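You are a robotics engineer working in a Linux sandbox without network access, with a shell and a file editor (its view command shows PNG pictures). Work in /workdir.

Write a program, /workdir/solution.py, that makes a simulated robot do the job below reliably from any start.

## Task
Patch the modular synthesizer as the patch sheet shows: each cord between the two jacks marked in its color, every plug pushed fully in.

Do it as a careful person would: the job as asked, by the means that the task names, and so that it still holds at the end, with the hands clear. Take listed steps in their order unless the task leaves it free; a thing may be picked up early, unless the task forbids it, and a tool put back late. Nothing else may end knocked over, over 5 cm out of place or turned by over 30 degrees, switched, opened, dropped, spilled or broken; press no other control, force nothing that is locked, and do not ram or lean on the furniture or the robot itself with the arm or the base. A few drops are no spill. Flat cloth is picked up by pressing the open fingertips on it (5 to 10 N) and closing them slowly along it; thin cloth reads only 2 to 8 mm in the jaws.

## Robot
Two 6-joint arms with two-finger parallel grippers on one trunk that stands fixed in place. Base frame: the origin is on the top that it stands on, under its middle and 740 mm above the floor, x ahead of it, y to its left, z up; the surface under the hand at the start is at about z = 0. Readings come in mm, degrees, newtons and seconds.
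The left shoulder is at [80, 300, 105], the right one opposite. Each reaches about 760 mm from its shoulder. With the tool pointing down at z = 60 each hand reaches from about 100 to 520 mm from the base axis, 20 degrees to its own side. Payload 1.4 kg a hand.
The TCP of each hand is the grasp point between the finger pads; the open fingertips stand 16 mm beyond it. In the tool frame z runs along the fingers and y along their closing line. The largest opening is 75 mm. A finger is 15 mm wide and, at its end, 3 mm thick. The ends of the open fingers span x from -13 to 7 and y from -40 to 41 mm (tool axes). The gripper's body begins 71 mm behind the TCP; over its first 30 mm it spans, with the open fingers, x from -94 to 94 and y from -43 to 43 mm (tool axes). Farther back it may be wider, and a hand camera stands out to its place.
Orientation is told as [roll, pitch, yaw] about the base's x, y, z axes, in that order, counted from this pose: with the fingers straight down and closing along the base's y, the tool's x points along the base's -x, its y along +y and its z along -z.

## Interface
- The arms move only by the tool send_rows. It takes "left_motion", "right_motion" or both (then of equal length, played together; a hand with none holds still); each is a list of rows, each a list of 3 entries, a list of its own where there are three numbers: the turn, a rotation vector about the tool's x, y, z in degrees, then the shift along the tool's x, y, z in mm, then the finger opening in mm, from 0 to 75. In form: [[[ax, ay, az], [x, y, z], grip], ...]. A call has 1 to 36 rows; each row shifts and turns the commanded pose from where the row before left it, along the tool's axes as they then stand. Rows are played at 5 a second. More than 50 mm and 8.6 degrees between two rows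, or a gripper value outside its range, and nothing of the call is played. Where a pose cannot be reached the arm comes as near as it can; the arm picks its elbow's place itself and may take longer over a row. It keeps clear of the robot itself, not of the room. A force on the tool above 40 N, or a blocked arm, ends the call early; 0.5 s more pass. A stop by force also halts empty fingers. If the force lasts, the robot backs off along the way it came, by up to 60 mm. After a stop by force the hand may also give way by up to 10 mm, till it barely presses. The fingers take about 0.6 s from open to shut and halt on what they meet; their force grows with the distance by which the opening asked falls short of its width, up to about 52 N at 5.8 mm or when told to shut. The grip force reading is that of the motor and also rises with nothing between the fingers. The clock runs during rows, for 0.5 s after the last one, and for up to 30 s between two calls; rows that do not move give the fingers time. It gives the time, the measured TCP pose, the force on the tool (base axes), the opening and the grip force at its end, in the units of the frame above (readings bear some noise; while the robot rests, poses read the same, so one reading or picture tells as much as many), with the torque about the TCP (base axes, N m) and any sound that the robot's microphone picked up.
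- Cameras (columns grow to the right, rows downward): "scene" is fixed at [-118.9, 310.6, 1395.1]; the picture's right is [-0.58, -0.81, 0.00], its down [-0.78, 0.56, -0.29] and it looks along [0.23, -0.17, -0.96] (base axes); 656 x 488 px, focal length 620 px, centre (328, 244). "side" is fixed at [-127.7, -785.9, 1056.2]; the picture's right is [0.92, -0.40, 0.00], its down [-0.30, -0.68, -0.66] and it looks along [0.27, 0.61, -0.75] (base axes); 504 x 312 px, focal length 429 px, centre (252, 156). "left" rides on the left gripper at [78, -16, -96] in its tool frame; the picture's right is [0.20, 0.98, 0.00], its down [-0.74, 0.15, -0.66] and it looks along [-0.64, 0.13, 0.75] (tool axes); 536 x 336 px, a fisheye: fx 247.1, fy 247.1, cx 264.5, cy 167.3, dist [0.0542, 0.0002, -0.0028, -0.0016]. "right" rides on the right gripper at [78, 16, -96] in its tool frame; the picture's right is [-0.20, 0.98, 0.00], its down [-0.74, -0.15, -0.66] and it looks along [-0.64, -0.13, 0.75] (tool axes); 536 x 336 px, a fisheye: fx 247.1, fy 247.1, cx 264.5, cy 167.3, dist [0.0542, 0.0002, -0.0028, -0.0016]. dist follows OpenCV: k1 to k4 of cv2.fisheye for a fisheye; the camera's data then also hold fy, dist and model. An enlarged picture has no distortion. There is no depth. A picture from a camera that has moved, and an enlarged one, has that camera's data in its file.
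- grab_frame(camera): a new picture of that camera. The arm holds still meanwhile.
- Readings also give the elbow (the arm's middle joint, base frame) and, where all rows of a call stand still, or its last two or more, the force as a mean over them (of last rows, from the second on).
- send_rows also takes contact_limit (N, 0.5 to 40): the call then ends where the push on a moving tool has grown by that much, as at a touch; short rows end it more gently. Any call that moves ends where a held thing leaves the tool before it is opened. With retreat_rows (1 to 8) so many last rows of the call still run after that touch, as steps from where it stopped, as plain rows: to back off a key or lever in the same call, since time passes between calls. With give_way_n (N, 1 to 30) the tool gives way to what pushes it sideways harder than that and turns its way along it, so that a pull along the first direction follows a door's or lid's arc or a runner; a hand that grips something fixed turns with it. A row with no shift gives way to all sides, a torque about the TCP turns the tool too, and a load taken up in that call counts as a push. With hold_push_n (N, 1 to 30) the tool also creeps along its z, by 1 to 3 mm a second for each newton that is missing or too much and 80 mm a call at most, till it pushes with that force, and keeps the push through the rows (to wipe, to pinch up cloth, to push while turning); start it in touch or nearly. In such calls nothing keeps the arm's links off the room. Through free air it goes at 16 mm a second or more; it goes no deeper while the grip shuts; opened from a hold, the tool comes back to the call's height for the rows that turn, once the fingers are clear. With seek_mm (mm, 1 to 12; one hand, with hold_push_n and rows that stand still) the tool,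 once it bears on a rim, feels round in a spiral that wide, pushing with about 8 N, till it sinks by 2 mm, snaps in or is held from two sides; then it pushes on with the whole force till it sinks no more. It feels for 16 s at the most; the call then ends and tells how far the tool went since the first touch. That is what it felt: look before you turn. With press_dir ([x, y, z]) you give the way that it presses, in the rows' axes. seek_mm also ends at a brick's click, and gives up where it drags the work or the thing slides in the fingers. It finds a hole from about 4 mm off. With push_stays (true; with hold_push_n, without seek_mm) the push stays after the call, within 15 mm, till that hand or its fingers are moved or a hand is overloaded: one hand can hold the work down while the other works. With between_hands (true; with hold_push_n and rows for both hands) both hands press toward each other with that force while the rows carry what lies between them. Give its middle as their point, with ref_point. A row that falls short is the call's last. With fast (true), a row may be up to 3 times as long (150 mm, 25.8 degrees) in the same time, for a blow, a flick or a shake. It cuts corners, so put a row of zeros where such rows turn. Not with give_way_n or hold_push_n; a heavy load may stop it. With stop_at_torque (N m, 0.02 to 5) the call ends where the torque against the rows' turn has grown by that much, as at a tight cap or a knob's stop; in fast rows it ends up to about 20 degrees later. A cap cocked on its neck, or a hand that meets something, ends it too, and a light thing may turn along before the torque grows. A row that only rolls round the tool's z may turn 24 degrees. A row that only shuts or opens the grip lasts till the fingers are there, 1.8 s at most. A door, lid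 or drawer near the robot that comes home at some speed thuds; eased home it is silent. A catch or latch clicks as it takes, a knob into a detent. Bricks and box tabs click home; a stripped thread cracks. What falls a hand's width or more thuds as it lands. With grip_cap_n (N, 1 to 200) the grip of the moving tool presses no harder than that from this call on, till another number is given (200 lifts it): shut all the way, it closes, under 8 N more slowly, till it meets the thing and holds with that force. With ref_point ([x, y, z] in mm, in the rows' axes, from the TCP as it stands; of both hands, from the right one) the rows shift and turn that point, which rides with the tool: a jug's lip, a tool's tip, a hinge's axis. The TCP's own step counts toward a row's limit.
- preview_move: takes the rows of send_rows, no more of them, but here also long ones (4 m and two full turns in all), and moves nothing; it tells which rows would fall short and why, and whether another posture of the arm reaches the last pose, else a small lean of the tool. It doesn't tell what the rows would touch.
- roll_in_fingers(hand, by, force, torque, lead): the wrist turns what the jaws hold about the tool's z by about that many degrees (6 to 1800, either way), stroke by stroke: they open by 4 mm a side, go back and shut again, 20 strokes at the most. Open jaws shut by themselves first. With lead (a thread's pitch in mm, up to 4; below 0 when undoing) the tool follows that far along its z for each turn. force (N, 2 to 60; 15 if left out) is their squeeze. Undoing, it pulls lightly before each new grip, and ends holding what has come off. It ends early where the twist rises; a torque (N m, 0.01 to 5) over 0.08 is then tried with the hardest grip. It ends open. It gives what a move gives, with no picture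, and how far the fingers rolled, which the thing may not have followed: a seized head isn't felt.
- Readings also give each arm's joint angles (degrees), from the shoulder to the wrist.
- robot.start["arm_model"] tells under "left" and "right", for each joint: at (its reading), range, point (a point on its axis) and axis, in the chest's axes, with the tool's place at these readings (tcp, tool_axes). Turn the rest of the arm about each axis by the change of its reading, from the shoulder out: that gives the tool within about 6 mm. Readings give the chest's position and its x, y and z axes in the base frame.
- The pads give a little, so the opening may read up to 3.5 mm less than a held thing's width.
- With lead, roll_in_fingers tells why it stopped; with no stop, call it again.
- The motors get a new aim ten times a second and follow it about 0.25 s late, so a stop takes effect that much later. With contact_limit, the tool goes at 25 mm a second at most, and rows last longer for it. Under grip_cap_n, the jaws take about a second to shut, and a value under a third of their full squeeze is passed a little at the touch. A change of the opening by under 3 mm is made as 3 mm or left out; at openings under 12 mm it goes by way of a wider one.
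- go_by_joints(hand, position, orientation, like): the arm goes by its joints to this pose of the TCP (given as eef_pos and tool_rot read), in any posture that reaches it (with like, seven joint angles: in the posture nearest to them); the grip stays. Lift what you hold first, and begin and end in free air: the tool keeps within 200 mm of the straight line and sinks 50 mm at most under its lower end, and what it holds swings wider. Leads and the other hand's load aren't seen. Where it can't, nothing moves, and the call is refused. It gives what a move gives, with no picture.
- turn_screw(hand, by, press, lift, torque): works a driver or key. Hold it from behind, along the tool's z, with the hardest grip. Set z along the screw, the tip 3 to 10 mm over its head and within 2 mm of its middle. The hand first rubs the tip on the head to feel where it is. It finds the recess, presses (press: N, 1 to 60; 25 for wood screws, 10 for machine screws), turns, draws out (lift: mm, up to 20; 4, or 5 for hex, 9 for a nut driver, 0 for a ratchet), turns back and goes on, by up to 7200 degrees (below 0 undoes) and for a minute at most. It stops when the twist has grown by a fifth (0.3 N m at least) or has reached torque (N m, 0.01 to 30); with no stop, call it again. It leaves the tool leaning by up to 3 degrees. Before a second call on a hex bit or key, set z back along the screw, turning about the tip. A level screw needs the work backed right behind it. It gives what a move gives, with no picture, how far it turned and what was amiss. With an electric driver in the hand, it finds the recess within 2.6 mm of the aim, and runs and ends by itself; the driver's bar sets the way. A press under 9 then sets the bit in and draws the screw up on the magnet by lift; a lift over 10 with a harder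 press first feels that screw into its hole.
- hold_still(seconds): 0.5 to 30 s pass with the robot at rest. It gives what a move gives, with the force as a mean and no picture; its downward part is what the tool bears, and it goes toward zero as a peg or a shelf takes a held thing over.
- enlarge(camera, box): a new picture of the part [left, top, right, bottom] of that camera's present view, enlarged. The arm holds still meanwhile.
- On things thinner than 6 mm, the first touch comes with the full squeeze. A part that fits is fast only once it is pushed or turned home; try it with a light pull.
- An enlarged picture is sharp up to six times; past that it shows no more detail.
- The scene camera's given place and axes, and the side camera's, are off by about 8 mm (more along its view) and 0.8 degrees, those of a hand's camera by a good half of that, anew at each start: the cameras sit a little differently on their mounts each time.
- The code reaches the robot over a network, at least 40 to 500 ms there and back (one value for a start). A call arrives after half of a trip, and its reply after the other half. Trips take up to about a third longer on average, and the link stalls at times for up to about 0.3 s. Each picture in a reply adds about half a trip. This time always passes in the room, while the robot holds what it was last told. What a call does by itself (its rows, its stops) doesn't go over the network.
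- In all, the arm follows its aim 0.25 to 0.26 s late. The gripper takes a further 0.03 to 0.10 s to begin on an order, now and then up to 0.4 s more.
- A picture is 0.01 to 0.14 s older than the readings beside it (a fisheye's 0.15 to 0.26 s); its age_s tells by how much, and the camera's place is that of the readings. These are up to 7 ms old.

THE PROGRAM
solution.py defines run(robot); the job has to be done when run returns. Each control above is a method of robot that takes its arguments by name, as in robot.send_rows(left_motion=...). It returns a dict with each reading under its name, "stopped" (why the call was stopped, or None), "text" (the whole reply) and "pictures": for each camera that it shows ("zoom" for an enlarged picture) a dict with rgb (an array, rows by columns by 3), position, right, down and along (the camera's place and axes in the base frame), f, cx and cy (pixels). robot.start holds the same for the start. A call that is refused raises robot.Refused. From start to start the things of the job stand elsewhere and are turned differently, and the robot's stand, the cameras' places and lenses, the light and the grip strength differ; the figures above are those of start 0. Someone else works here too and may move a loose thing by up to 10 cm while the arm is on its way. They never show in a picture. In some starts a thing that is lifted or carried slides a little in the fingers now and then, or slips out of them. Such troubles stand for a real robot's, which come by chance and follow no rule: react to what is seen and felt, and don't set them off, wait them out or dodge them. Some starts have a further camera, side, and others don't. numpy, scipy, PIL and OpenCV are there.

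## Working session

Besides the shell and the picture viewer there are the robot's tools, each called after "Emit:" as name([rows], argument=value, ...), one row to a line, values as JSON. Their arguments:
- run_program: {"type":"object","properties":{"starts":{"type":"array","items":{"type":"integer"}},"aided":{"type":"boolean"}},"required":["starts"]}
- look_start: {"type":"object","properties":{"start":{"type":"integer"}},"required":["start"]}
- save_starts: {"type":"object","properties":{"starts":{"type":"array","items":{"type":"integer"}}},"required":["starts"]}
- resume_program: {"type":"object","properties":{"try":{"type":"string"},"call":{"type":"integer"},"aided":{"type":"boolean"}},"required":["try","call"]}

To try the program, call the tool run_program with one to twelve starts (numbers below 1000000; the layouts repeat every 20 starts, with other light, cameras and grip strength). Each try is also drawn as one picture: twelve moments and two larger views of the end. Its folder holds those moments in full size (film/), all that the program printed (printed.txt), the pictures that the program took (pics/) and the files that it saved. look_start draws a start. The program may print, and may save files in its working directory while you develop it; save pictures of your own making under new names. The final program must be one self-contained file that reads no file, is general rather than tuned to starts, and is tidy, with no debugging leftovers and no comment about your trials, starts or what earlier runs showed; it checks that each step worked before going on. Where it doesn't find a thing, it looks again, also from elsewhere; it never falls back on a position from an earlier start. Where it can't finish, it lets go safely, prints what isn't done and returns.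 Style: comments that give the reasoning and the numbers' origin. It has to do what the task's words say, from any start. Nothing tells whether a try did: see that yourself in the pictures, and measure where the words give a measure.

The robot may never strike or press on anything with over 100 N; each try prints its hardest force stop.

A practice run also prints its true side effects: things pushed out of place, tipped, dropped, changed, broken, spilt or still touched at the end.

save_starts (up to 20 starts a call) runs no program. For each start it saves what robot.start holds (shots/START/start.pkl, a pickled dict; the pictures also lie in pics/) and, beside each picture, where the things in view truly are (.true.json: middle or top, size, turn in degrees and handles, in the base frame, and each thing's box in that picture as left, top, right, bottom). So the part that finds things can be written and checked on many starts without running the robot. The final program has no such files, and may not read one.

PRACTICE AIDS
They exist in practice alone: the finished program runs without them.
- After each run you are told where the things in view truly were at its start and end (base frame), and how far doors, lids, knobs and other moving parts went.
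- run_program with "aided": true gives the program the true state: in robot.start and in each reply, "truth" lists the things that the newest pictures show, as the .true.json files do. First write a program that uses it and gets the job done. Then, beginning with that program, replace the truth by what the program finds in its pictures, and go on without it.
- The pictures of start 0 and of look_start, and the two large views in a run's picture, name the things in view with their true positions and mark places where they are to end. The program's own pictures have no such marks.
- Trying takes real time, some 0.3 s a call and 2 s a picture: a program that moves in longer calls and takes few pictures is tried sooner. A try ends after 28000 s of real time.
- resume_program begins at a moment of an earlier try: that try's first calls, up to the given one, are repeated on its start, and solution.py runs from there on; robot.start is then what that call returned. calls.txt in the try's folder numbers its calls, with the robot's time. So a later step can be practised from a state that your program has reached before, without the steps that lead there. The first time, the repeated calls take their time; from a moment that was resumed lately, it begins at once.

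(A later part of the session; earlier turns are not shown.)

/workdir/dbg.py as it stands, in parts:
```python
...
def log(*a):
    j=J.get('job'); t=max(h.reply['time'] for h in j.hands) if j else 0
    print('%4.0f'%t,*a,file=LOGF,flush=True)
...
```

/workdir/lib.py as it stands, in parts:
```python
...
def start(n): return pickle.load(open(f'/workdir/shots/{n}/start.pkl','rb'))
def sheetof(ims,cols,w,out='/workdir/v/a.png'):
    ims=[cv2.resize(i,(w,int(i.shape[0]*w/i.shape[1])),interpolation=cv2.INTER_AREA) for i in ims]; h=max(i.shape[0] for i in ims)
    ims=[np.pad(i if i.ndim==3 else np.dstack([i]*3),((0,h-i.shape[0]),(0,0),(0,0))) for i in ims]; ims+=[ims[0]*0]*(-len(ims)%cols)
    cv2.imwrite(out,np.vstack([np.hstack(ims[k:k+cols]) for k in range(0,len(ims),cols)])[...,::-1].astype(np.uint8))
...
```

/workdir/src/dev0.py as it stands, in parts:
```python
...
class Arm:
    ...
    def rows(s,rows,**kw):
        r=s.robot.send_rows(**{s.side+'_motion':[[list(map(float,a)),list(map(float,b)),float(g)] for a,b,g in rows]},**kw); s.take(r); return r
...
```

Emit:
run_program(starts=[0,22,155,88])

```text
start 0: the program ran to its end; ended at 2441 s after 1281 calls; force stops 0; side effects: none; picture: runs/016_start0/film.png
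truly, at the start (base frame, mm): red patch cord middle [389.0, -239.0, 12.0]; red patch plug middle [259.0, -228.0, 16.0], turned -86.0 degrees; red patch plug middle [262.0, -268.0, 16.0], turned -86.0 degrees; yellow patch cord middle [348.0, 330.0, 12.0]; yellow patch plug middle [218.0, 341.0, 16.0], turned -86.0 degrees; yellow patch plug middle [221.0, 301.0, 16.0], turned -86.0 degrees; blue patch cord middle [336.0, 490.0, 12.0]; blue patch plug middle [207.0, 500.0, 16.0], turned -86.0 degrees; blue patch plug middle [210.0, 461.0, 16.0], turned -86.0 degrees; green patch cord middle [342.0, 410.0, 12.0]; green patch plug middle [213.0, 421.0, 16.0], turned -86.0 degrees; green patch plug middle [215.0, 381.0, 16.0], turned -86.0 degrees; orange patch cord middle [394.0, -318.0, 12.0]; orange patch plug middle [265.0, -308.0, 16.0], turned -86.0 degrees; orange patch plug middle [268.0, -347.0, 16.0], turned -86.0 degrees; purple patch cord middle [383.0, -159.0, 12.0]
truly, at the end (base frame, mm): red patch cord middle [372.0, 191.0, 58.0]; red patch plug middle [400.0, 82.0, 16.0], turned 14.0 degrees; red patch plug middle [283.0, 146.0, 67.0], turned -40.0 degrees; yellow patch cord middle [238.0, 80.0, 92.0]; yellow patch plug middle [290.0, 58.0, 67.0], turned -133.0 degrees; yellow patch plug middle [234.0, 186.0, 67.0], turned -105.0 degrees; blue patch cord middle [254.0, 10.0, 130.0]; blue patch plug middle [238.0, 142.0, 67.0], turned -71.0 degrees; blue patch plug middle [296.0, -30.0, 71.0], turned 21.0 degrees; green patch cord middle [293.0, -39.0, 80.0]; green patch plug middle [244.0, 54.0, 67.0], turned -73.0 degrees; green patch plug middle [287.0, -177.0, 24.0], turned -83.0 degrees; orange patch cord middle [329.0, -74.0, 95.0]; orange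 patch plug middle [255.0, -139.0, 23.0], turned 154.0 degrees; orange patch plug middle [247.0, 11.0, 67.0], turned -75.0 degrees; purple patch cord middle [279.0, 63.0, 106.0]
Trying again: the red plug is no longer where it was.
Trying again: the red plug is no longer where it was.
Trying again: the red plug is no longer where it was.
Trying again: the green plug is not in the fingers as it should be.
Trying again: the green plug is no longer where it was.
Trying again: back jack 8 is out of reach.
Trying again: the orange plug is not in the fingers as it should be.
Trying again: the orange plug is no longer where it was.
Trying again: the plug did not go home in back jack 4.
Trying again: the plug has slid in the fingers.
Trying again: the blue plug is no longer where it was.
Trying again: the blue plug is no longer where it was.
Trying again: the blue plug cannot be reached.
Trying again: the orange plug cannot be taken where it lies.
Trying again: the green plug is no longer where it was.
Trying again: no loose red plug was found.
Trying again: the blue plug is no longer where it was.
seated 8 real 2340

start 22: the program ran to its end; ended at 3784 s after 1881 calls; force stops 0; side effects: none; picture: runs/016_start22/film.png
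truly, at the start (base frame, mm): red patch cord middle [319.0, -152.0, 12.0]; red patch plug middle [192.0, -127.0, 16.0], turned -92.0 degrees; red patch plug middle [190.0, -167.0, 16.0], turned -92.0 degrees; yellow patch cord middle [339.0, 418.0, 12.0]; yellow patch plug middle [212.0, 442.0, 16.0], turned -92.0 degrees; yellow patch plug middle [211.0, 402.0, 16.0], turned -92.0 degrees; blue patch cord middle [345.0, 578.0, 12.0]; blue patch plug middle [218.0, 602.0, 16.0], turned -92.0 degrees; blue patch plug middle [216.0, 562.0, 16.0], turned -92.0 degrees; green patch cord middle [342.0, 498.0, 12.0]; green patch plug middle [215.0, 522.0, 16.0], turned -92.0 degrees; green patch plug middle [213.0, 482.0, 16.0], turned -92.0 degrees; orange patch cord middle [316.0, -232.0, 12.0]; orange patch plug middle [189.0, -207.0, 16.0], turned -92.0 degrees; orange patch plug middle [188.0, -247.0, 16.0], turned -92.0 degrees; purple patch cord middle [322.0, -72.0, 12.0]
truly, at the end (base frame, mm): red patch cord middle [347.0, 212.0, 73.0]; red patch plug middle [398.0, 97.0, 16.0], turned 48.0 degrees; red patch plug middle [256.0, 242.0, 67.0], turned -77.0 degrees; yellow patch cord middle [388.0, 467.0, 23.0]; yellow patch plug middle [243.0, 431.0, 16.0], turned 92.0 degrees; yellow patch plug middle [319.0, 500.0, 16.0], turned 162.0 degrees; blue patch cord middle [352.0, 286.0, 52.0]; blue patch plug middle [210.0, 243.0, 67.0], turned -68.0 degrees; blue patch plug middle [389.0, 353.0, 16.0], turned -119.0 degrees; green patch cord middle [203.0, 29.0, 111.0]; green patch plug middle [207.0, 155.0, 67.0], turned -78.0 degrees; green patch plug middle [248.0, 22.0, 67.0], turned 104.0 degrees; orange patch cord middle [316.0, 64.0, 59.0]; orange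 patch plug middle [205.0, 111.0, 67.0], turned -95.0 degrees; orange patch plug middle [284.0, -83.0, 16.0], turned -50.0 degrees; purple patch cord middle [263.0, 137.0, 119.0]
Trying again: the plug did not enter front jack 2.
Trying again: the purple plug is not in the fingers as it should be.
Trying again: the purple plug is not in the fingers as it should be.
Trying again: the purple plug is not in the fingers as it should be.
Trying again: the yellow plug is not in the fingers as it should be.
Trying again: the yellow plug is not in the fingers as it should be.
Trying again: the green plug is not in the fingers as it should be.
Trying again: the green plug is not in the fingers as it should be.
Trying again: the green plug is not in the fingers as it should be.
Trying again: the red plug is not in the fingers as it should be.
Trying again: the red plug is not in the fingers as it should be.
Trying again: the red plug is no longer where it was.
Trying again: the blue plug is not in the fingers as it should be.
Trying again: the orange plug is not in the fingers as it should be.
Trying again: the orange plug is not in the fingers as it should be.
Trying again: the orange plug is not in the fingers as it should be.
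Trying again: the orange plug is not in the fingers as it should be.
Trying again: the left arm was stopped (stopped in row 4 (left hand): the held thing left the tool; the commanded pose is now the measured one).
Trying again: no way up.
Trying again: the blue plug is not in the fingers as it should be.
Trying again: the blue plug is not in the fingers as it should be.
Trying again: the plug did not go home in back jack 7.
Trying again: the left arm was stopped (stopped in row 4 (left hand): the held thing left the tool; the commanded pose is now the measured one).
Trying again: the yellow plug is not in the fingers as it should be.
Trying again: the green plug is not in the fingers as it should be.
Trying again: the green plug is no longer where it was.
Trying again: no way up.
Trying again: front jack 1 is out of reach.
Trying again: the red plug cannot be taken where it lies.
Trying again: the red plug is no longer where it was.
Trying again: the red plug is no longer where it was.
Trying again: the red plug is no longer where it was.
seated 7 real 3032

start 155: the program ran to its end; ended at 2892 s after 1659 calls; force stops 0; side effects: none; picture: runs/016_start155/film.png
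truly, at the start (base frame, mm): red patch cord middle [373.0, -97.0, 12.0]; red patch plug middle [245.0, -77.0, 16.0], turned -90.0 degrees; red patch plug middle [245.0, -117.0, 16.0], turned -90.0 degrees; yellow patch cord middle [371.0, 473.0, 12.0]; yellow patch plug middle [243.0, 493.0, 16.0], turned -90.0 degrees; yellow patch plug middle [243.0, 453.0, 16.0], turned -90.0 degrees; blue patch cord middle [370.0, 633.0, 12.0]; blue patch plug middle [242.0, 653.0, 16.0], turned -90.0 degrees; blue patch plug middle [242.0, 613.0, 16.0], turned -90.0 degrees; green patch cord middle [371.0, 553.0, 12.0]; green patch plug middle [242.0, 573.0, 16.0], turned -90.0 degrees; green patch plug middle [243.0, 533.0, 16.0], turned -90.0 degrees; orange patch cord middle [373.0, -177.0, 12.0]; orange patch plug middle [245.0, -157.0, 16.0], turned -90.0 degrees; orange patch plug middle [245.0, -197.0, 16.0], turned -90.0 degrees; purple patch cord middle [373.0, -17.0, 12.0]
truly, at the end (base frame, mm): red patch cord middle [459.0, 96.0, 18.0]; red patch plug middle [489.0, 103.0, 22.0], turned -79.0 degrees; red patch plug middle [408.0, -13.0, 16.0], turned 175.0 degrees; yellow patch cord middle [311.0, 439.0, 52.0]; yellow patch plug middle [283.0, 449.0, 16.0], turned -146.0 degrees; yellow patch plug middle [248.0, 338.0, 67.0], turned -102.0 degrees; blue patch cord middle [311.0, 422.0, 54.0]; blue patch plug middle [279.0, 582.0, 16.0], turned -114.0 degrees; blue patch plug middle [178.0, 295.0, 25.0], turned -54.0 degrees; green patch cord middle [482.0, 115.0, 38.0]; green patch plug middle [472.0, 194.0, 16.0], turned -57.0 degrees; green patch plug middle [407.0, 204.0, 16.0], turned -149.0 degrees; orange patch cord middle [364.0, -98.0, 12.0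]; orange patch plug middle [247.0, -30.0, 16.0], turned -95.0 degrees; orange patch plug middle [244.0, -204.0, 16.0], turned -53.0 degrees; purple patch cord middle [287.0, 221.0, 102.0]
Trying again: the yellow plug is not in the fingers as it should be.
Trying again: the yellow plug is not in the fingers as it should be.
Trying again: the plug did not go home in back jack 5.
Trying again: the green plug is not in the fingers as it should be.
Trying again: the green plug is no longer where it was.
Trying again: the green plug is not in the fingers as it should be.
Trying again: the green plug is not in the fingers as it should be.
Trying again: the green plug is not in the fingers as it should be.
Trying again: the red plug is not in the fingers as it should be.
Trying again: the red plug is not in the fingers as it should be.
Trying again: the red plug is not in the fingers as it should be.
Trying again: the blue plug is not in the fingers as it should be.
Trying again: the plug did not go home in front jack 3.
Trying again: the blue plug is not in the fingers as it should be.
Trying again: the blue plug is not in the fingers as it should be.
Trying again: the blue plug is no longer where it was.
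Trying again: the orange plug is no longer where it was.
Trying again: the orange plug cannot be taken where it lies.
Trying again: the orange plug is no longer where it was.
Trying again: the plug has slid in the fingers.
Trying again: the orange plug cannot be reached.
Trying again: the green plug is not in the fingers as it should be.
Trying again: the plug did not go home in front jack 3.
Trying again: out of reach.
seated 3 real 2849

start 88: the program ran to its end; ended at 2578 s after 1453 calls; force stops 1, the hardest at 40 N; side effects: none; picture: runs/016_start88/film.png
truly, at the start (base frame, mm): red patch cord middle [383.0, -148.0, 12.0]; red patch plug middle [255.0, -126.0, 16.0], turned -91.0 degrees; red patch plug middle [254.0, -166.0, 16.0], turned -91.0 degrees; yellow patch cord middle [390.0, 422.0, 12.0]; yellow patch plug middle [262.0, 444.0, 16.0], turned -91.0 degrees; yellow patch plug middle [261.0, 404.0, 16.0], turned -91.0 degrees; blue patch cord middle [391.0, 582.0, 12.0]; blue patch plug middle [264.0, 604.0, 16.0], turned -91.0 degrees; blue patch plug middle [263.0, 564.0, 16.0], turned -91.0 degrees; green patch cord middle [390.0, 503.0, 12.0]; green patch plug middle [263.0, 524.0, 16.0], turned -91.0 degrees; green patch plug middle [262.0, 484.0, 16.0], turned -91.0 degrees; orange patch cord middle [382.0, -227.0, 12.0]; orange patch plug middle [254.0, -206.0, 16.0], turned -91.0 degrees; orange patch plug middle [253.0, -246.0, 16.0], turned -91.0 degrees; purple patch cord middle [384.0, -68.0, 12.0]
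truly, at the end (base frame, mm): red patch cord middle [324.0, 371.0, 88.0]; red patch plug middle [258.0, 379.0, 20.0], turned 74.0 degrees; red patch plug middle [310.0, 244.0, 67.0], turned -76.0 degrees; yellow patch cord middle [344.0, 227.0, 105.0]; yellow patch plug middle [309.0, 156.0, 67.0], turned -103.0 degrees; yellow patch plug middle [264.0, 289.0, 67.0], turned -57.0 degrees; blue patch cord middle [272.0, 108.0, 107.0]; blue patch plug middle [264.0, 245.0, 67.0], turned -106.0 degrees; blue patch plug middle [308.0, 68.0, 67.0], turned 75.0 degrees; green patch cord middle [343.0, 100.0, 88.0]; green patch plug middle [263.0, 157.0, 67.0], turned -105.0 degrees; green patch plug middle [427.0, 224.0, 28.0], turned -48.0 degrees; orange patch cord middle [382.0, -227.0, 12.0]; orange patch plug middle [254.0, -206.0, 16.0], turned -90.0 degrees; orange patch plug middle [254.0, -246.0, 16.0], turned -91.0 degrees; purple patch cord middle [326.0, 134.0, 97.0]
Trying again: the orange plug cannot be taken where it lies.
Trying again: the orange plug is no longer where it was.
Trying again: the orange plug is no longer where it was.
Trying again: the purple plug is not in the fingers as it should be.
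Trying again: the plug did not go home in front jack 4.
Trying again: the purple plug is not in the fingers as it should be.
Trying again: the yellow plug is not in the fingers as it should be.
Trying again: the yellow plug is no longer where it was.
Trying again: the yellow plug is no longer where it was.
Trying again: the red plug is not in the fingers as it should be.
Trying again: the red plug is no longer where it was.
Trying again: the red plug is no longer where it was.
Trying again: the left arm was stopped (stopped in row 5 (left hand): the force on the tool passed its limit at 40 N (the readings are from after the stop); the commanded pose is now the measured one).
Trying again: the green plug is not in the fingers as it should be.
Trying again: the green plug is not in the fingers as it should be.
Trying again: the green plug is no longer where it was.
Trying again: the green plug cannot be reached.
Trying again: the green plug cannot be reached.
Trying again: the blue plug is not in the fingers as it should be.
Trying again: the blue plug is not in the fingers as it should be.
Trying again: the green plug is no longer where it was.
Trying again: the orange plug is no longer where it was.
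Trying again: the red plug is not in the fingers as it should be.
Trying again: the red plug is no longer where it was.
Trying again: no way up.
Trying again: the red plug is no longer where it was.
seated 8 real 2441
```

```bash
cd /workdir; cat > lg.sh <<'E'
#!/bin/sh
# compact log: lg.sh RUN FROM TO
awk -v a=${2:-0} -v b=${3:-99999} '$1>=a && $1<=b' /workdir/runs/$1/log.txt | grep -v "settle\|picked\|swung" | sed -e 's/  */ /g; s/\[ /[/g; s/ real [0-9]*//; s/seen //; s/Trying again: //; s/ f\[[^]]*\]//; s/ w12\.[0-9]//; s/ False//; s/^ //' | awk '{t=$1; $1=""; if($2=="SURVEY") printf "\n%s%s",t,$0; else printf " |%s",$0} END{print ""}'
E
chmod +x lg.sh; ./lg.sh 016_start0 0 1750
```

```text
 | cal left 6 [235.9 66. 61. ] | cal right 6 [235.9 66. 61. ]
89 SURVEY 1 12 of 12 y[11 265 -45] az179 r-10 s0.32 y[11 224 -45] az178 r-9 s0.32 | pick left y[11 224 -45] az178 r-9 s0.32 | fit 2 y[11 227 -45] az180 r-7 s0.39 [1, 1] | fit 3 y[12 228 -46] az179 r-6 s0.34 [1] | fit 4 y[-3.1 -0. 10.2] az0 r14 s0.28 [1] | fit 5 y[-4. -0.8 10.6] az2 r66 s0.20 [1, 1] | insert 1 | back -0.5 6 | push l p[-8.4 111.1 48.8] az 183 tip [-0.2 0.1 -9.6] | heard snap l p[-10.8 114.3 26. ] | back 0.0 7 | seated 1
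169 SURVEY 8 11 of 11 y[4 259 -45] az155 r-5 s0.31 | pick left y[4 259 -45] az155 r-5 s0.31 | fit 9 y[5 260 -45] az158 r-5 s0.38 [1, 1] | fit 10 y[6 261 -45] az158 r-3 s0.34 [1] | fit 11 y[-3.1 -0.2 10.9] az0 r8 s0.25 [1] | fit 12 y[-5.6 -0.5 12.8] az1 r52 s0.23 [1, 1] | insert 12 | back 0.0 13 | push l p[33.2 -21.7 46. ] az 183 tip [-0.5 -0.2 -11. ] | heard snap l p[31.6 -18.1 25.1] | back -0.25 14 | seated 12
250 SURVEY 15 10 of 10 p[10 -265 -45] az180 r-4 s0.27 p[11 -225 -45] az181 r-6 s0.27 | pick right p[11 -225 -45] az181 r-6 s0.27 | fit 16 p[9 -223 -43] az179 r-1 s0.33 [1, 1] | fit 17 p[10 -224 -45] az179 r-2 s0.32 [1] | fit 18 p[-5.2 -0.1 11. ] az360 r7 s0.25 [1] | fit 19 p[-7.7 -0.2 14.4] az0 r60 s0.24 [1, 1] | insert 6 | back 0.0 20 | push r p[-11.1 -109.9 46.5] az 183 tip [2.8 -0.1 -12.6] | heard snap r p[-15.3 -112.4 19.3] | back -0.75 21 | seated 6
346 SURVEY 22 9 of 9 p[29 -248 -45] az205 r-6 s0.30 | pick right p[29 -248 -45] az205 r-6 s0.30 | fit 23 p[29 -248 -45] az205 r-8 s0.32 [1, 1] | fit 24 p[29 -247 -46] az203 r-6 s0.31 [1] | fit 25 p[-4.5 -0.3 9.6] az360 r7 s0.23 [1] | fit 26 p[-8.2 -0.4 12. ] az1 r55 s0.24 [1, 1] | insert 3 | back 0.5 27 | push r p[-12.3 22.4 44.8] az 183 tip [1.5 0.5 -10.8] | heard snap r p[-15.6 20.5 19.5] | back -1.0 28 | seated 3
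434 SURVEY 29 8 of 8 r[10 -305 -44] az183 r-10 s0.37 r[11 -345 -45] az185 r-11 s0.33 | pick right r[10 -305 -44] az183 r-10 s0.37 | fit 30 r[8 -304 -43] az181 r-10 s0.39 [1, 1] | fit 31 r[8 -304 -45] az180 r-6 s0.38 [1] | fit 32 r[-5.2 -1.2 10. ] az2 r18 s0.27 [1] | lay right r[205 -60 -45] az100 r0 s0.00
491 SURVEY 33 8 of 8 r[-5 -320 -45] az220 r-7 s0.37 r[206 -62 -45] az90 r-0 s0.36 | pick right r[-5 -320 -45] az220 r-7 s0.37 | fit 34 r[-6 -319 -45] az216 r-8 s0.40 [1, 1] | fit 35 r[-6 -318 -45] az215 r-5 s0.39 [1] | fit 36 r[-4.3 -1.2 10.1] az2 r18 s0.27 [1] | fit 37 r[-4.9 -0.1 10.7] az360 r67 s0.23 [1, 1] | insert 10 | back -1.25 38 | push r p[36.8 60.8 49.5] az 213 tip [-0.8 -0.5 -8.7] | heard snap r p[34.1 57.1 23.7] | back -0.25 39 | seated 10
580 SURVEY 40 6 of 7 | search 41 | search 42 | search 43 r[72 -19 8] az218 r-2 s0.22 | pick left r[72 -19 8] az218 r-2 s0.22 | fit 44 r[69 -23 2] az218 r-0 s0.14 [0, 0] | !! the red plug is no longer where it was.
638 SURVEY 45 6 of 7 | search 46 | search 47 r[95 36 6] az320 r-34 s0.37 | pick right r[95 36 6] az320 r-34 s0.37 | fit 48 r[91 33 4] az343 r-25 s0.14 [0, 0] | !! the red plug is no longer where it was.
719 SURVEY 49 6 of 7 | search 50 r[92 36 8] az320 r-33 s0.32 | pick right r[92 36 8] az320 r-33 s0.32 | fit 51 r[90 32 15] az336 r-23 s0.17 [0, 0] | !! the red plug is no longer where it was.
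777 SURVEY 52 6 of 7 g[11 345 -45] az177 r-14 s0.31 g[11 305 -45] az179 r-11 s0.31 | pick left g[11 305 -45] az179 r-11 s0.31 | fit 53 g[9 307 -45] az181 r-10 s0.34 [1, 1] | fit 54 g[9 308 -45] az180 r-5 s0.31 [1] | fit 55 g[-4.7 -0. 10.8] az2 r15 s0.19 [1] | lay left g[10 260 -45] az120 r0 s0.00
830 SURVEY 56 6 of 7 g[4 345 -45] az138 r-7 s0.34 g[7 263 -45] az138 r-10 s0.32 | pick left g[4 345 -45] az138 r-7 s0.34 | fit 57 g[3 348 -44] az138 r-4 s0.35 [1, 1] | fit 58 g[3 349 -44] az139 r-3 s0.33 [1] | fit 59 g[-4.4 -0. 9.6] az1 r15 s0.19 [1] | fit 60 g[-5. 0.4 8.8] az0 r65 s0.21 [1, 1] | insert 4 | back 1.75 61 | missed: the plug has slid in the fingers | fit 62 g[-6.1 0.1 7.6] az360 r65 s0.20 [1, 1] | insert 4 | back -1.25 63 | push l p[-8. -21.8 44.6] az 183 tip [0.8 0.3 -10.1] | heard snap l p[-9.4 -19.3 19.6] | back -0.25 64 | seated 4
942 SURVEY 65 5 of 6 g[111 234 -45] az130 r-9 s0.31 | pick left g[111 234 -45] az130 r-9 s0.31 | fit 66 g[111 234 -43] az132 r-5 s0.38 [1, 1] | fit 67 g[112 236 -43] az133 r-7 s0.35 [1] | fit 68 g[-3. 0.3 11.3] az0 r-10 s0.22 [1] | fit 69 g[-8. 2. 4.] az350 r87 s0.13 [0, 0] | !! the green plug is not in the fingers as it should be. | lay left g[10 -260 -45] az220 r0 s0.00
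1027 SURVEY 70 5 of 6 g[16 -260 -45] az250 r-15 s0.28 | search 71 | search 72 | search 73 | search 74 | search 75 | search 76 | search 77 | search 78 | search 79 g[96 59 6] az58 r-16 s0.26 | pick left g[96 59 6] az58 r-16 s0.26 | fit 80 g[93 54 8] az54 r-20 s0.08 [0, 0] | !! the green plug is no longer where it was.
1138 SURVEY 81 6 of 6 g[16 -260 -44] az250 r-15 s0.30 | pick right g[16 -260 -44] az250 r-15 s0.30 | fit 82 g[14 -256 -36] az252 r-22 s0.33 [1, 1] | fit 83 g[14 -256 -35] az251 r-22 s0.29 [1] | fit 84 g[-4.7 -1.1 7.5] az359 r31 s0.22 [1] | fit 85 g[-8.8 -1.5 3.5] az357 r37 s0.21 [1, 1] | insert 15 | !! back jack 8 is out of reach. | lay right g[60 -260 -45] az260 r0 s0.00
1210 SURVEY 86 5 of 6 o[11 -423 -44] az188 r-10 s0.29 o[11 -383 -45] az187 r-6 s0.27 | pick right o[11 -383 -45] az187 r-6 s0.27 | fit 87 o[8 -385 -43] az181 r-8 s0.34 [1, 1] | fit 88 o[8 -382 -44] az180 r-5 s0.33 [1] | fit 89 o[-4.8 -0.1 10.8] az0 r15 s0.24 [1] | lay right o[10 -320 -45] az260 r0 s0.00
1262 SURVEY 90 5 of 6 o[2 -411 -44] az236 r-2 s0.31 o[2 -326 -45] az258 r-8 s0.29 | pick right o[2 -411 -44] az236 r-2 s0.31 | fit 91 o[1 -411 -46] az238 r-5 s0.33 [1, 1] | fit 92 o[2 -410 -45] az237 r-4 s0.31 [1] | fit 93 o[-4.5 -0.2 10.8] az360 r15 s0.25 [1] | fit 94 o[-6.5 -0.3 12.4] az0 r62 s0.21 [1, 1] | insert 5 | back 0.0 95 | push r p[-10.3 -65.3 46.5] az 183 tip [1.8 0.4 -11.7] | heard snap r p[-13.2 -68.3 18.3] | back -0.25 96 | seated 5
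1351 SURVEY 97 4 of 5 o[88 -265 -44] az47 r3 s0.22 | pick right o[88 -265 -44] az47 r3 s0.22 True | fit 98 o[86 -265 -41] az49 r11 s0.23 [1, 1] | fit 99 o[88 -266 -41] az49 r11 s0.18 [1] | fit 100 o[-2.3 -0.2 10.2] az180 r-9 s0.14 [0] | !! the orange plug is not in the fingers as it should be. | lay right o[205 -120 -45] az300 r0 s0.00
1412 SURVEY 101 4 of 5 o[201 -106 -45] az204 r-10 s0.30 | search 102 o[205 -104 -45] az223 r5 s0.25 | pick left o[205 -104 -45] az223 r5 s0.25 | fit 103 o[201 -107 -45] az198 r-3 s0.31 [0, 0] | !! the orange plug is no longer where it was.
1463 SURVEY 104 4 of 5 o[201 -106 -45] az204 r-10 s0.30 | pick right o[201 -106 -45] az204 r-10 s0.30 | fit 105 o[201 -108 -45] az197 r-7 s0.29 [1, 1] | fit 106 o[199 -105 -44] az197 r-4 s0.25 [1] | fit 107 o[-3.6 0.1 12.8] az359 r-4 s0.24 [1] | fit 108 o[-4.2 -0.1 13.3] az360 r52 s0.24 [1, 1] | insert 11 | back None 109 | missed: the plug has slid in the fingers | fit 110 o[-5.7 -1.8 13.7] az3 r57 s0.22 [1, 1] | insert 11 | back -1.25 111 | push r p[34.3 24.4 49.5] az 184 tip [0.7 0.3 -9.3] | missed: the plug did not go home in back jack 4 | !! the plug did not go home in back jack 4. | lay right o[10 -260 -45] az240 r0 s0.00
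1614 SURVEY 112 4 of 5 b[10 385 -44] az178 r-9 s0.33 b[10 425 -46] az179 r-0 s0.33 | pick left b[10 385 -44] az178 r-9 s0.33 | fit 113 b[10 387 -44] az179 r-7 s0.35 [1, 1] | fit 114 b[10 387 -45] az179 r-4 s0.33 [1] | fit 115 b[-3.8 0. 10.3] az1 r15 s0.21 [1] | lay left b[10 280 -45] az160 r0 s0.00
1663 SURVEY 116 4 of 5 b[7 431 -45] az137 r-5 s0.36 b[8 277 -45] az166 r-7 s0.32 | pick left b[7 431 -45] az137 r-5 s0.36 | fit 117 b[8 433 -43] az137 r-5 s0.34 [1, 1] | fit 118 b[7 434 -44] az139 r-3 s0.34 [1] | fit 119 b[-3.5 -0.1 9.5] az360 r13 s0.27 [1] | fit 120 b[-4.5 -0.4 9.8] az1 r65 s0.22 [1, 1] | insert 2 | back 0.0 121 | push l p[-8.6 66.1 46.4] az 183 tip [-0.3 -0.3 -11.1] | heard snap l p[-9.6 68.5 27.1] | back 0.0 122 | seated 2
```

```bash
cd /workdir; cat > sv.py <<'E'
# sv.py RUN cols width n1 n2 ... : montage of debug pictures; n:k = k-th tile of a survey / k-th half of a two-view fit
import sys,glob,cv2,numpy as np
run,cols,w=sys.argv[1],int(sys.argv[2]),int(sys.argv[3]); ims=[]
for a in sys.argv[4:]:
    if '/' in a: run,a=a.split('/')
    n,*k=a.split(':'); f=glob.glob('/workdir/runs/%s/d%03d_*.jpg'%(run,int(n)))[0]; im=cv2.imread(f)
    if 'survey' in f and k: k=int(k[0]); h,ww=im.shape[0]//2,im.shape[1]//2; im=im[k//2*h:k//2*h+h,k%2*ww:k%2*ww+ww]
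    elif 'fit' in f and im.shape[1]>1.5*im.shape[0]: k=int(k[0]) if k else 1; ww=im.shape[1]//2; im=im[:,k*ww:k*ww+ww]
    im=cv2.resize(im,(w,im.shape[0]*w//im.shape[1]),interpolation=cv2.INTER_AREA); cv2.putText(im,a,(3,14),0,.5,(0,255,255),1); ims.append(im)
ims+=[ims[0][:1]*0]*(-len(ims)%cols); rows=[]
for k in range(0,len(ims),cols):
    h=max(i.shape[0] for i in ims[k:k+cols]); rows.append(np.hstack([np.pad(i,((0,h-i.shape[0]),(0,0),(0,0))) for i in ims[k:k+cols]]))
cv2.imwrite('/workdir/v/a.png',np.vstack(rows))
E
python3 sv.py 016_start0 3 520 33:2 40:2 56:1 65:1 70:2 97:2 101:2 112:2 123:2
```

```text
(no output)
```

View /workdir/v/a.png

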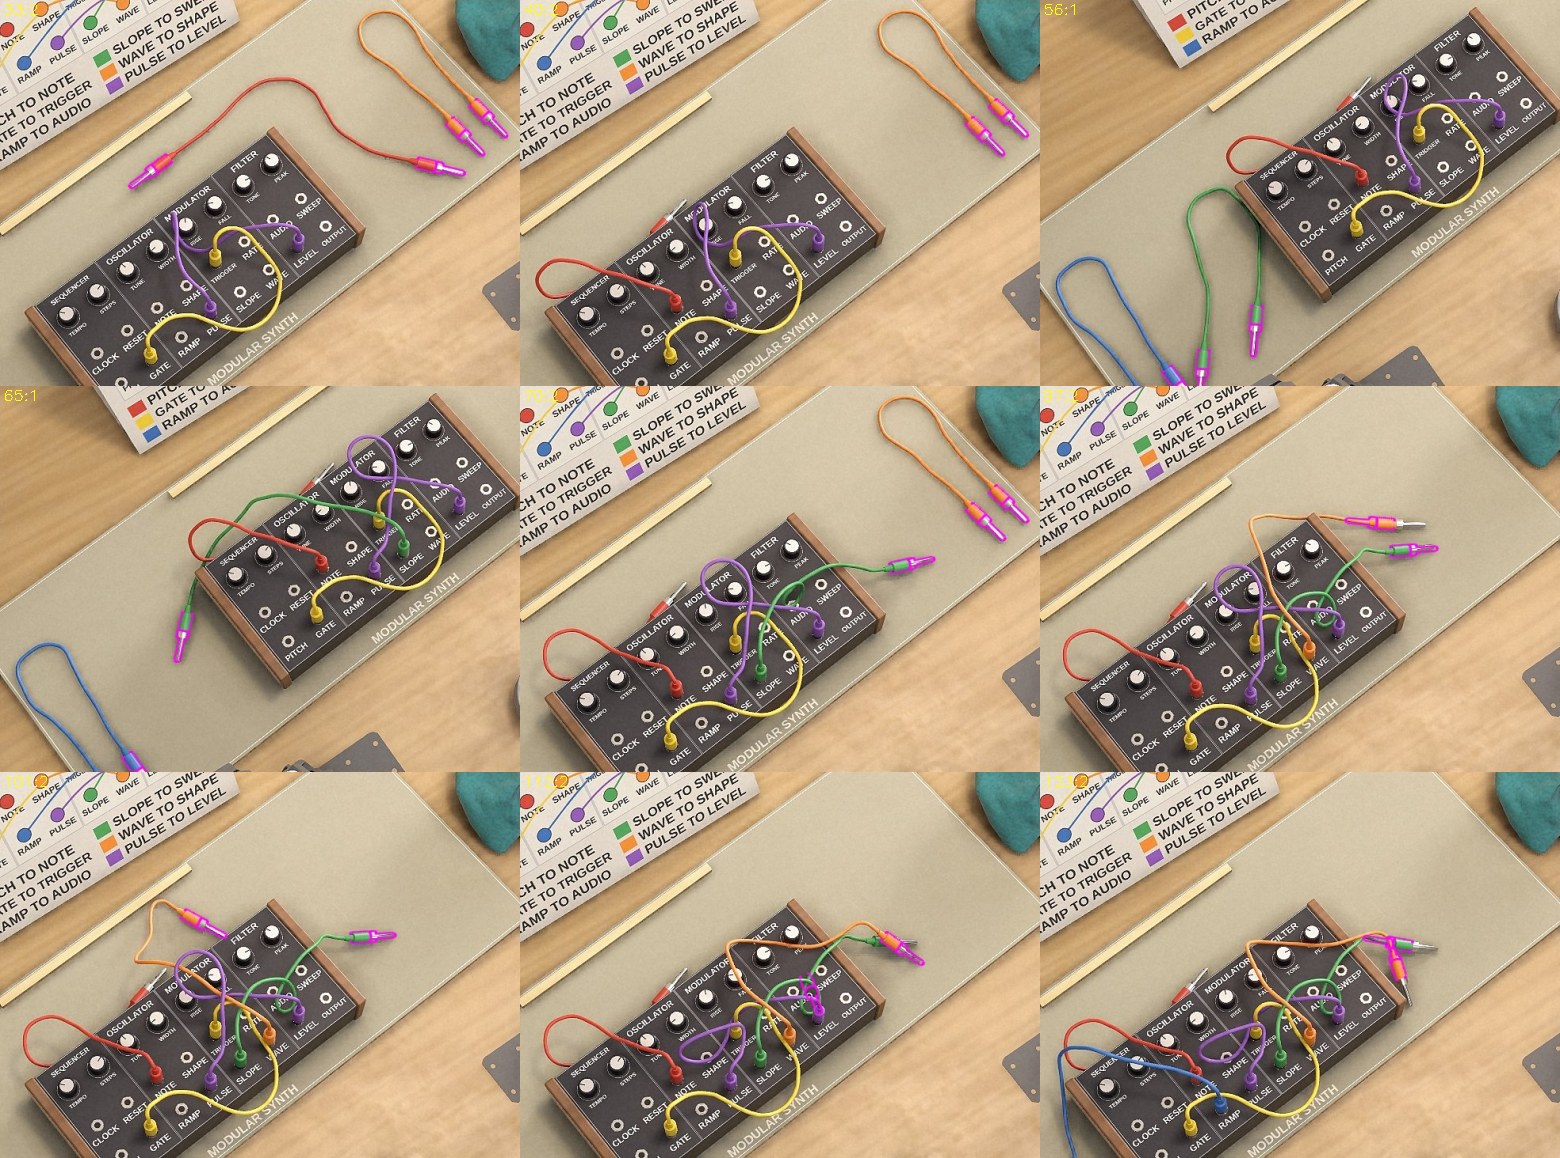

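```bash
cd /workdir; for r in 22 155 88; do echo == $r; grep -B1 "not in the fingers" runs/016_start$r/log.txt | grep fit | sed 's/  */ /g;s/seen//' | awk '{$1="";$2=""; printf "%s;",$0}'; echo; grep -B1 "missed: the plug did not go" runs/016_start$r/log.txt | grep push | sed 's/  */ /g'; done; ./lg.sh 016_start155 0 560;  ./lg.sh 016_start22 0 260
```

```text
== 22
  19 p[-0.4 2.8 8.5] az0 r13 s0.04 [0];  24 p[-1.4 -0.8 10.1] az359 r13 s0.02 [0];  28 p[0.9 2.7 8.1] az2 r4 s0.04 [0];  33 y[-2.4 5.2 7.3] az360 r16 s0.12 [0];  37 y[0.6 3.7 8.9] az0 r15 s0.14 [0];  41 g[ 0.2 1.4 10.1] az359 r23 s0.07 [0];  53 g[ 3.9 1.4 10.6] az1 r16 s0.04 [0];  57 g[ 1.8 0. 11.1] az0 r23 s0.04 [0];  61 r[-2.7 0.9 9.4] az360 r21 s0.01 [0];  77 r[ 1.3 2.5 10.2] az1 r16 s0.08 [0];  84 b[-4. -1.7 9.5] az358 r15 s0.05 [0];  92 o[0.2 0.6 9.7] az359 r14 s0.04 [0];  108 o[-2.9 0.2 9. ] az0 r5 s-0.03 [0];  113 o[-0.5 1.5 8.7] az1 r5 s-0.01 [0];  117 o[-1.6 0.3 9.1] az360 r6 s-0.03 [0];  145 b[-5.6 1.9 7.8] az2 r71 s0.17 [0, 0];  150 b[-4.6 -0. 14.2] az358 r46 s0.23 [0, 0];  191 y[-6.2 1.7 5.3] az1 r68 s0.17 [0, 0];  204 g[-7.8 1.8 4. ] az4 r67 s0.15 [0, 0];
 175 push l p[ -9.2 105.2 46.2] f[-0.9 -1.7 2.6] w12.5 az 207 tip [ 0.9 1.1 -12.5]
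2546 push l p[ 39. -108.5 60. ] f[-1.6 -1.6 8.3] w12.2 az 177 tip [ 3.5 0.8 -7.5]
2621 push l p[ 37. -111.1 59.1] f[-2.7 0.6 7.7] w12.2 az 177 tip [ 3.6 -1.7 -7.5]
== 155
  12 y[-6.6 3.1 4.3] az1 r56 s0.15 [0, 0];  18 y[-7.6 3.4 5.5] az1 r67 s0.14 [0, 0];  49 g[-5. 2.7 7.4] az3 r69 s0.14 [0, 0];  76 g[-1.2 0.4 11.9] az1 r15 s0.17 [0];  81 g[ 1.1 -0.5 11.2] az359 r26 s0.07 [0];  85 g[ 8.6 -3.1 13.8] az359 r21 s0.10 [0];  96 r[-6.8 1.9 4.7] az0 r40 s0.21 [0, 0];  103 r[-5.3 2.8 4.3] az0 r74 s0.14 [0, 0];  107 r[-0.2 0.7 9.5] az178 r-7 s0.04 [0];  116 b[-3.5 2.3 9.1] az3 r68 s0.14 [0, 0];  136 b[-0.1 2.9 8.3] az180 r12 s0.06 [0];  147 b[-4.9 2.2 11.7] az359 r66 s0.15 [0, 0];  178 g[-13.8 -2.9 4.5] az358 r21 s0.06 [0];
 428 push l p[ 32.3 -21.6 43.3] f[-3.8 -0.2 6.9] w12.5 az 179 tip [ -0.4 1.3 -12.6]
 859 push l p[-11. -19.9 56.7] f[-2.2 -1.5 6.4] w12.5 az 181 tip [ -0. 2.1 -10.2]
1830 push l p[-9.3 61.7 46.9] f[-0.6 -1.2 5. ] w12.5 az 210 tip [ -1. 0.6 -12. ]
1879 push l p[-8.7 61.3 46.9] f[-0.8 -0.3 5.5] w12.5 az 210 tip [ -0.8 -0.3 -11.4]
2458 push l p[ 42.2 -21.2 53.9] f[-1.8 0.2 8.2] w12.5 az 180 tip [ 6.3 0.5 -7.8]
2759 push l p[-10.4 61.1 44.8] f[-1.1 -1.6 4.5] w12.5 az 210 tip [ 0.7 1.8 -11.1]
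2807 push l p[-10.1 60.8 46.3] f[ 0.4 -0.7 1.9] w12.5 az 209 tip [ 1.1 1.8 -10.5]
== 88
  22 p[-5.9 2. 6.5] az2 r62 s0.14 [0, 0];  35 p[-4.7 0.3 9.1] az0 r2 s0.00 [0];  39 y[ 0.8 -0.4 9.9] az0 r16 s0.01 [0];  50 r[2.4 1.4 9.7] az1 r7 s0.03 [0];  76 g[-6.9 2.2 5.6] az360 r66 s0.14 [0, 0];  81 g[-4.3 1.7 7.3] az359 r46 s0.13 [0];  126 b[-4.7 1.7 7.5] az2 r57 s0.06 [0, 0];  134 b[-4.4 2.1 10.6] az4 r69 s0.14 [0, 0];  183 r[-3.8 1.6 11.6] az357 r67 s0.16 [0, 0];
 557 push l p[-15.3 23.7 47.6] f[-3.1 -0.2 4.9] w12.0 az 180 tip [ 1.3 0.9 -10.2]
 | cal left 6 [248.7 227.3 61. ] | cal right 6 [248.7 227.3 61. ]
106 SURVEY 1 12 of 12 y[9 265 -45] az180 r-6 s0.30 y[9 225 -45] az181 r-7 s0.30 | pick left y[9 225 -45] az181 r-7 s0.30 | fit 2 y[8 225 -44] az181 r-8 s0.37 [1, 1] | fit 3 y[8 226 -45] az180 r-6 s0.33 [1] | fit 4 y[-2.9 1.4 12. ] az0 r9 s0.24 [1] | fit 5 y[-2.9 0.4 11.3] az2 r62 s0.24 [1, 1] | insert 1 | back 1.0 6 | push l p[-9. 114.6 47.8] az 150 tip [-1.2 0.7 -11.1] | heard snap l p[-15.9 112. 22.9] | back 0.5 7 | seated 1
192 SURVEY 8 11 of 11 y[58 248 -45] az157 r-7 s0.30 | pick left y[58 248 -45] az157 r-7 s0.30 | fit 9 y[59 248 -41] az154 r-14 s0.36 [1, 1] | fit 10 y[58 249 -42] az153 r-12 s0.32 [1] | fit 11 y[-3.1 1.6 8.3] az0 r10 s0.24 [1] | fit 12 y[-6.6 3.1 4.3] az1 r56 s0.15 [0, 0] | !! the yellow plug is not in the fingers as it should be. | lay left y[110 260 -45] az140 r0 s0.00
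262 SURVEY 13 11 of 11 y[109 257 -45] az152 r-1 s0.31 | search 14 y[112 258 -45] az148 r-2 s0.33 | pick left y[112 258 -45] az148 r-2 s0.33 | fit 15 y[109 257 -43] az151 r-8 s0.35 [1, 1] | fit 16 y[109 257 -45] az151 r-5 s0.32 [1] | fit 17 y[-5. 1.3 9.2] az1 r14 s0.23 [1] | fit 18 y[-7.6 3.4 5.5] az1 r67 s0.14 [0, 0] | !! the yellow plug is not in the fingers as it should be. | lay left y[10 260 -45] az160 r0 s0.00
335 SURVEY 19 11 of 11 y[19 251 -45] az170 r-10 s0.30 | pick left y[19 251 -45] az170 r-10 s0.30 | fit 20 y[17 250 -39] az170 r-14 s0.36 [1, 1] | fit 21 y[16 252 -40] az168 r-14 s0.31 [1] | fit 22 y[-5.1 2.5 7.5] az359 r27 s0.20 [1] | fit 23 y[-6.4 1. 12.1] az1 r51 s0.24 [1, 1] | insert 12 | back None 24 | missed: the plug has slid in the fingers | fit 25 y[-7.3 0.7 12.5] az1 r52 s0.24 [1, 1] | insert 12 | back 0.25 26 | push l p[32.3 -21.6 43.3] az 179 tip [-0.4 1.3 -12.6] | missed: the plug did not go home in back jack 5 | !! the plug did not go home in back jack 5. | lay left y[110 260 -45] az140 r0 s0.00
459 SURVEY 27 11 of 11 p[9 -226 -45] az183 r-8 s0.28 p[9 -265 -45] az178 r-6 s0.27 | pick left p[9 -226 -45] az183 r-8 s0.28 | fit 28 p[9 -224 -45] az178 r-1 s0.33 [1, 1] | fit 29 p[10 -223 -46] az180 r-3 s0.29 [1] | fit 30 p[-2. 1.4 10.7] az1 r7 s0.23 [1] | fit 31 p[-4.3 1. 12.6] az1 r62 s0.22 [1, 1] | insert 6 | back -0.5 32 | push l p[-11.2 -110. 48. ] az 180 tip [-0.4 1. -11.4] | heard snap l p[-16.2 -111.1 27.4] | back 0.0 33 | seated 6
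550 SURVEY 34 10 of 10 p[41 -254 -46] az219 r-6 s0.27 | pick left p[41 -254 -46] az219 r-6 s0.27
 | cal left 6 [206.4 179. 61. ] | cal right 6 [206.4 179. 61. ]
112 SURVEY 1 12 of 12 y[9 265 -45] az181 r-5 s0.32 y[8 225 -45] az177 r-2 s0.31 | pick left y[8 225 -45] az177 r-2 s0.31 | fit 2 y[8 226 -42] az180 r-3 s0.35 [1, 1] | fit 3 y[8 226 -43] az180 r-3 s0.33 [1] | fit 4 y[-2.9 0.1 10. ] az0 r9 s0.27 [1] | fit 5 y[-5.8 0.1 12.9] az360 r60 s0.24 [1, 1] | insert 1 | back 0.25 6 | push l p[-9.2 105.2 46.2] az 207 tip [0.9 1.1 -12.5] | missed: the plug did not go home in front jack 2 | fit 7 y[-4.2 0.2 10.2] az6 r60 s0.21 [1, 1] | insert 1 | back 0.0 8
```

```bash
cd /workdir; python3 sv.py 016_start22 6 260 18 19 32 33 40 41 016_start155/10 11 12 17 18 24 26 49 80 81 116 147 016_start88/22 34 35 76 134 016_start0/69; sed -n '/^ *1[5-9][0-9] /p;/^ *2[0-9][0-9] /p;/^ *3[0-4][0-9] /p' runs/016_start22/log.txt | sed 's/  */ /g' | cut -c1-110
```

```text
 164 fit 5 y[-5.8 0.1 12.9] az360 r60 s0.24 seen [1, 1]
 164 swung l p[148. 119.6 81.1] f[-2.1 -0.7 -1.8] w12.5 az 177
 164 insert 1
 171 back 0.25 6
 173 settle [0.4 0.2 0.4]
 175 push l p[ -9.2 105.2 46.2] f[-0.9 -1.7 2.6] w12.5 az 207 tip [ 0.9 1.1 -12.5]
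 183 missed: the plug did not go home in front jack 2
 208 fit 7 y[-4.2 0.2 10.2] az6 r60 s0.21 seen [1, 1]
 208 swung l p[156.1 118.9 100.8] f[-1.8 -0.4 -2.8] w12.5 az 177
 208 insert 1
 215 back 0.0 8
 221 settle [ 6.5 -1.3 7.4]
 230 settle [ 4. -1. 2.3]
 234 settle [ 0.1 -0.3 -0.5]
 243 settle [ 6.2 -2. 6. ]
 251 settle [ 2.2 -0.6 1.3]
 260 settle [ 6. -3.9 5.8]
 266 settle [0.5 0.1 0.3]
 269 missed: the plug did not enter front jack 2
 269 !! Trying again: the plug did not enter front jack 2.
 269 lay left y[110 260 -45] az180 r0 s0.00
 295 SURVEY 9 12 of 12 p[ 9 -225 -45] az183 r-1 s0.31 p[ 9 -265 -45] az178 r-4 s0.30 real 285
 295 pick right p[ 9 -225 -45] az183 r-1 s0.31 False
 316 fit 10 p[ 9 -224 -44] az179 r-2 s0.33 seen [1, 1]
 319 fit 11 p[ 8 -224 -45] az179 r-2 s0.30 seen [1]
 328 fit 12 p[-2.4 0.5 10.1] az360 r7 s0.25 seen [1]
 328 picked r p[ 8.6 -223.3 -4.4] f[-1.2 1.1 -2. ] w13.3
```

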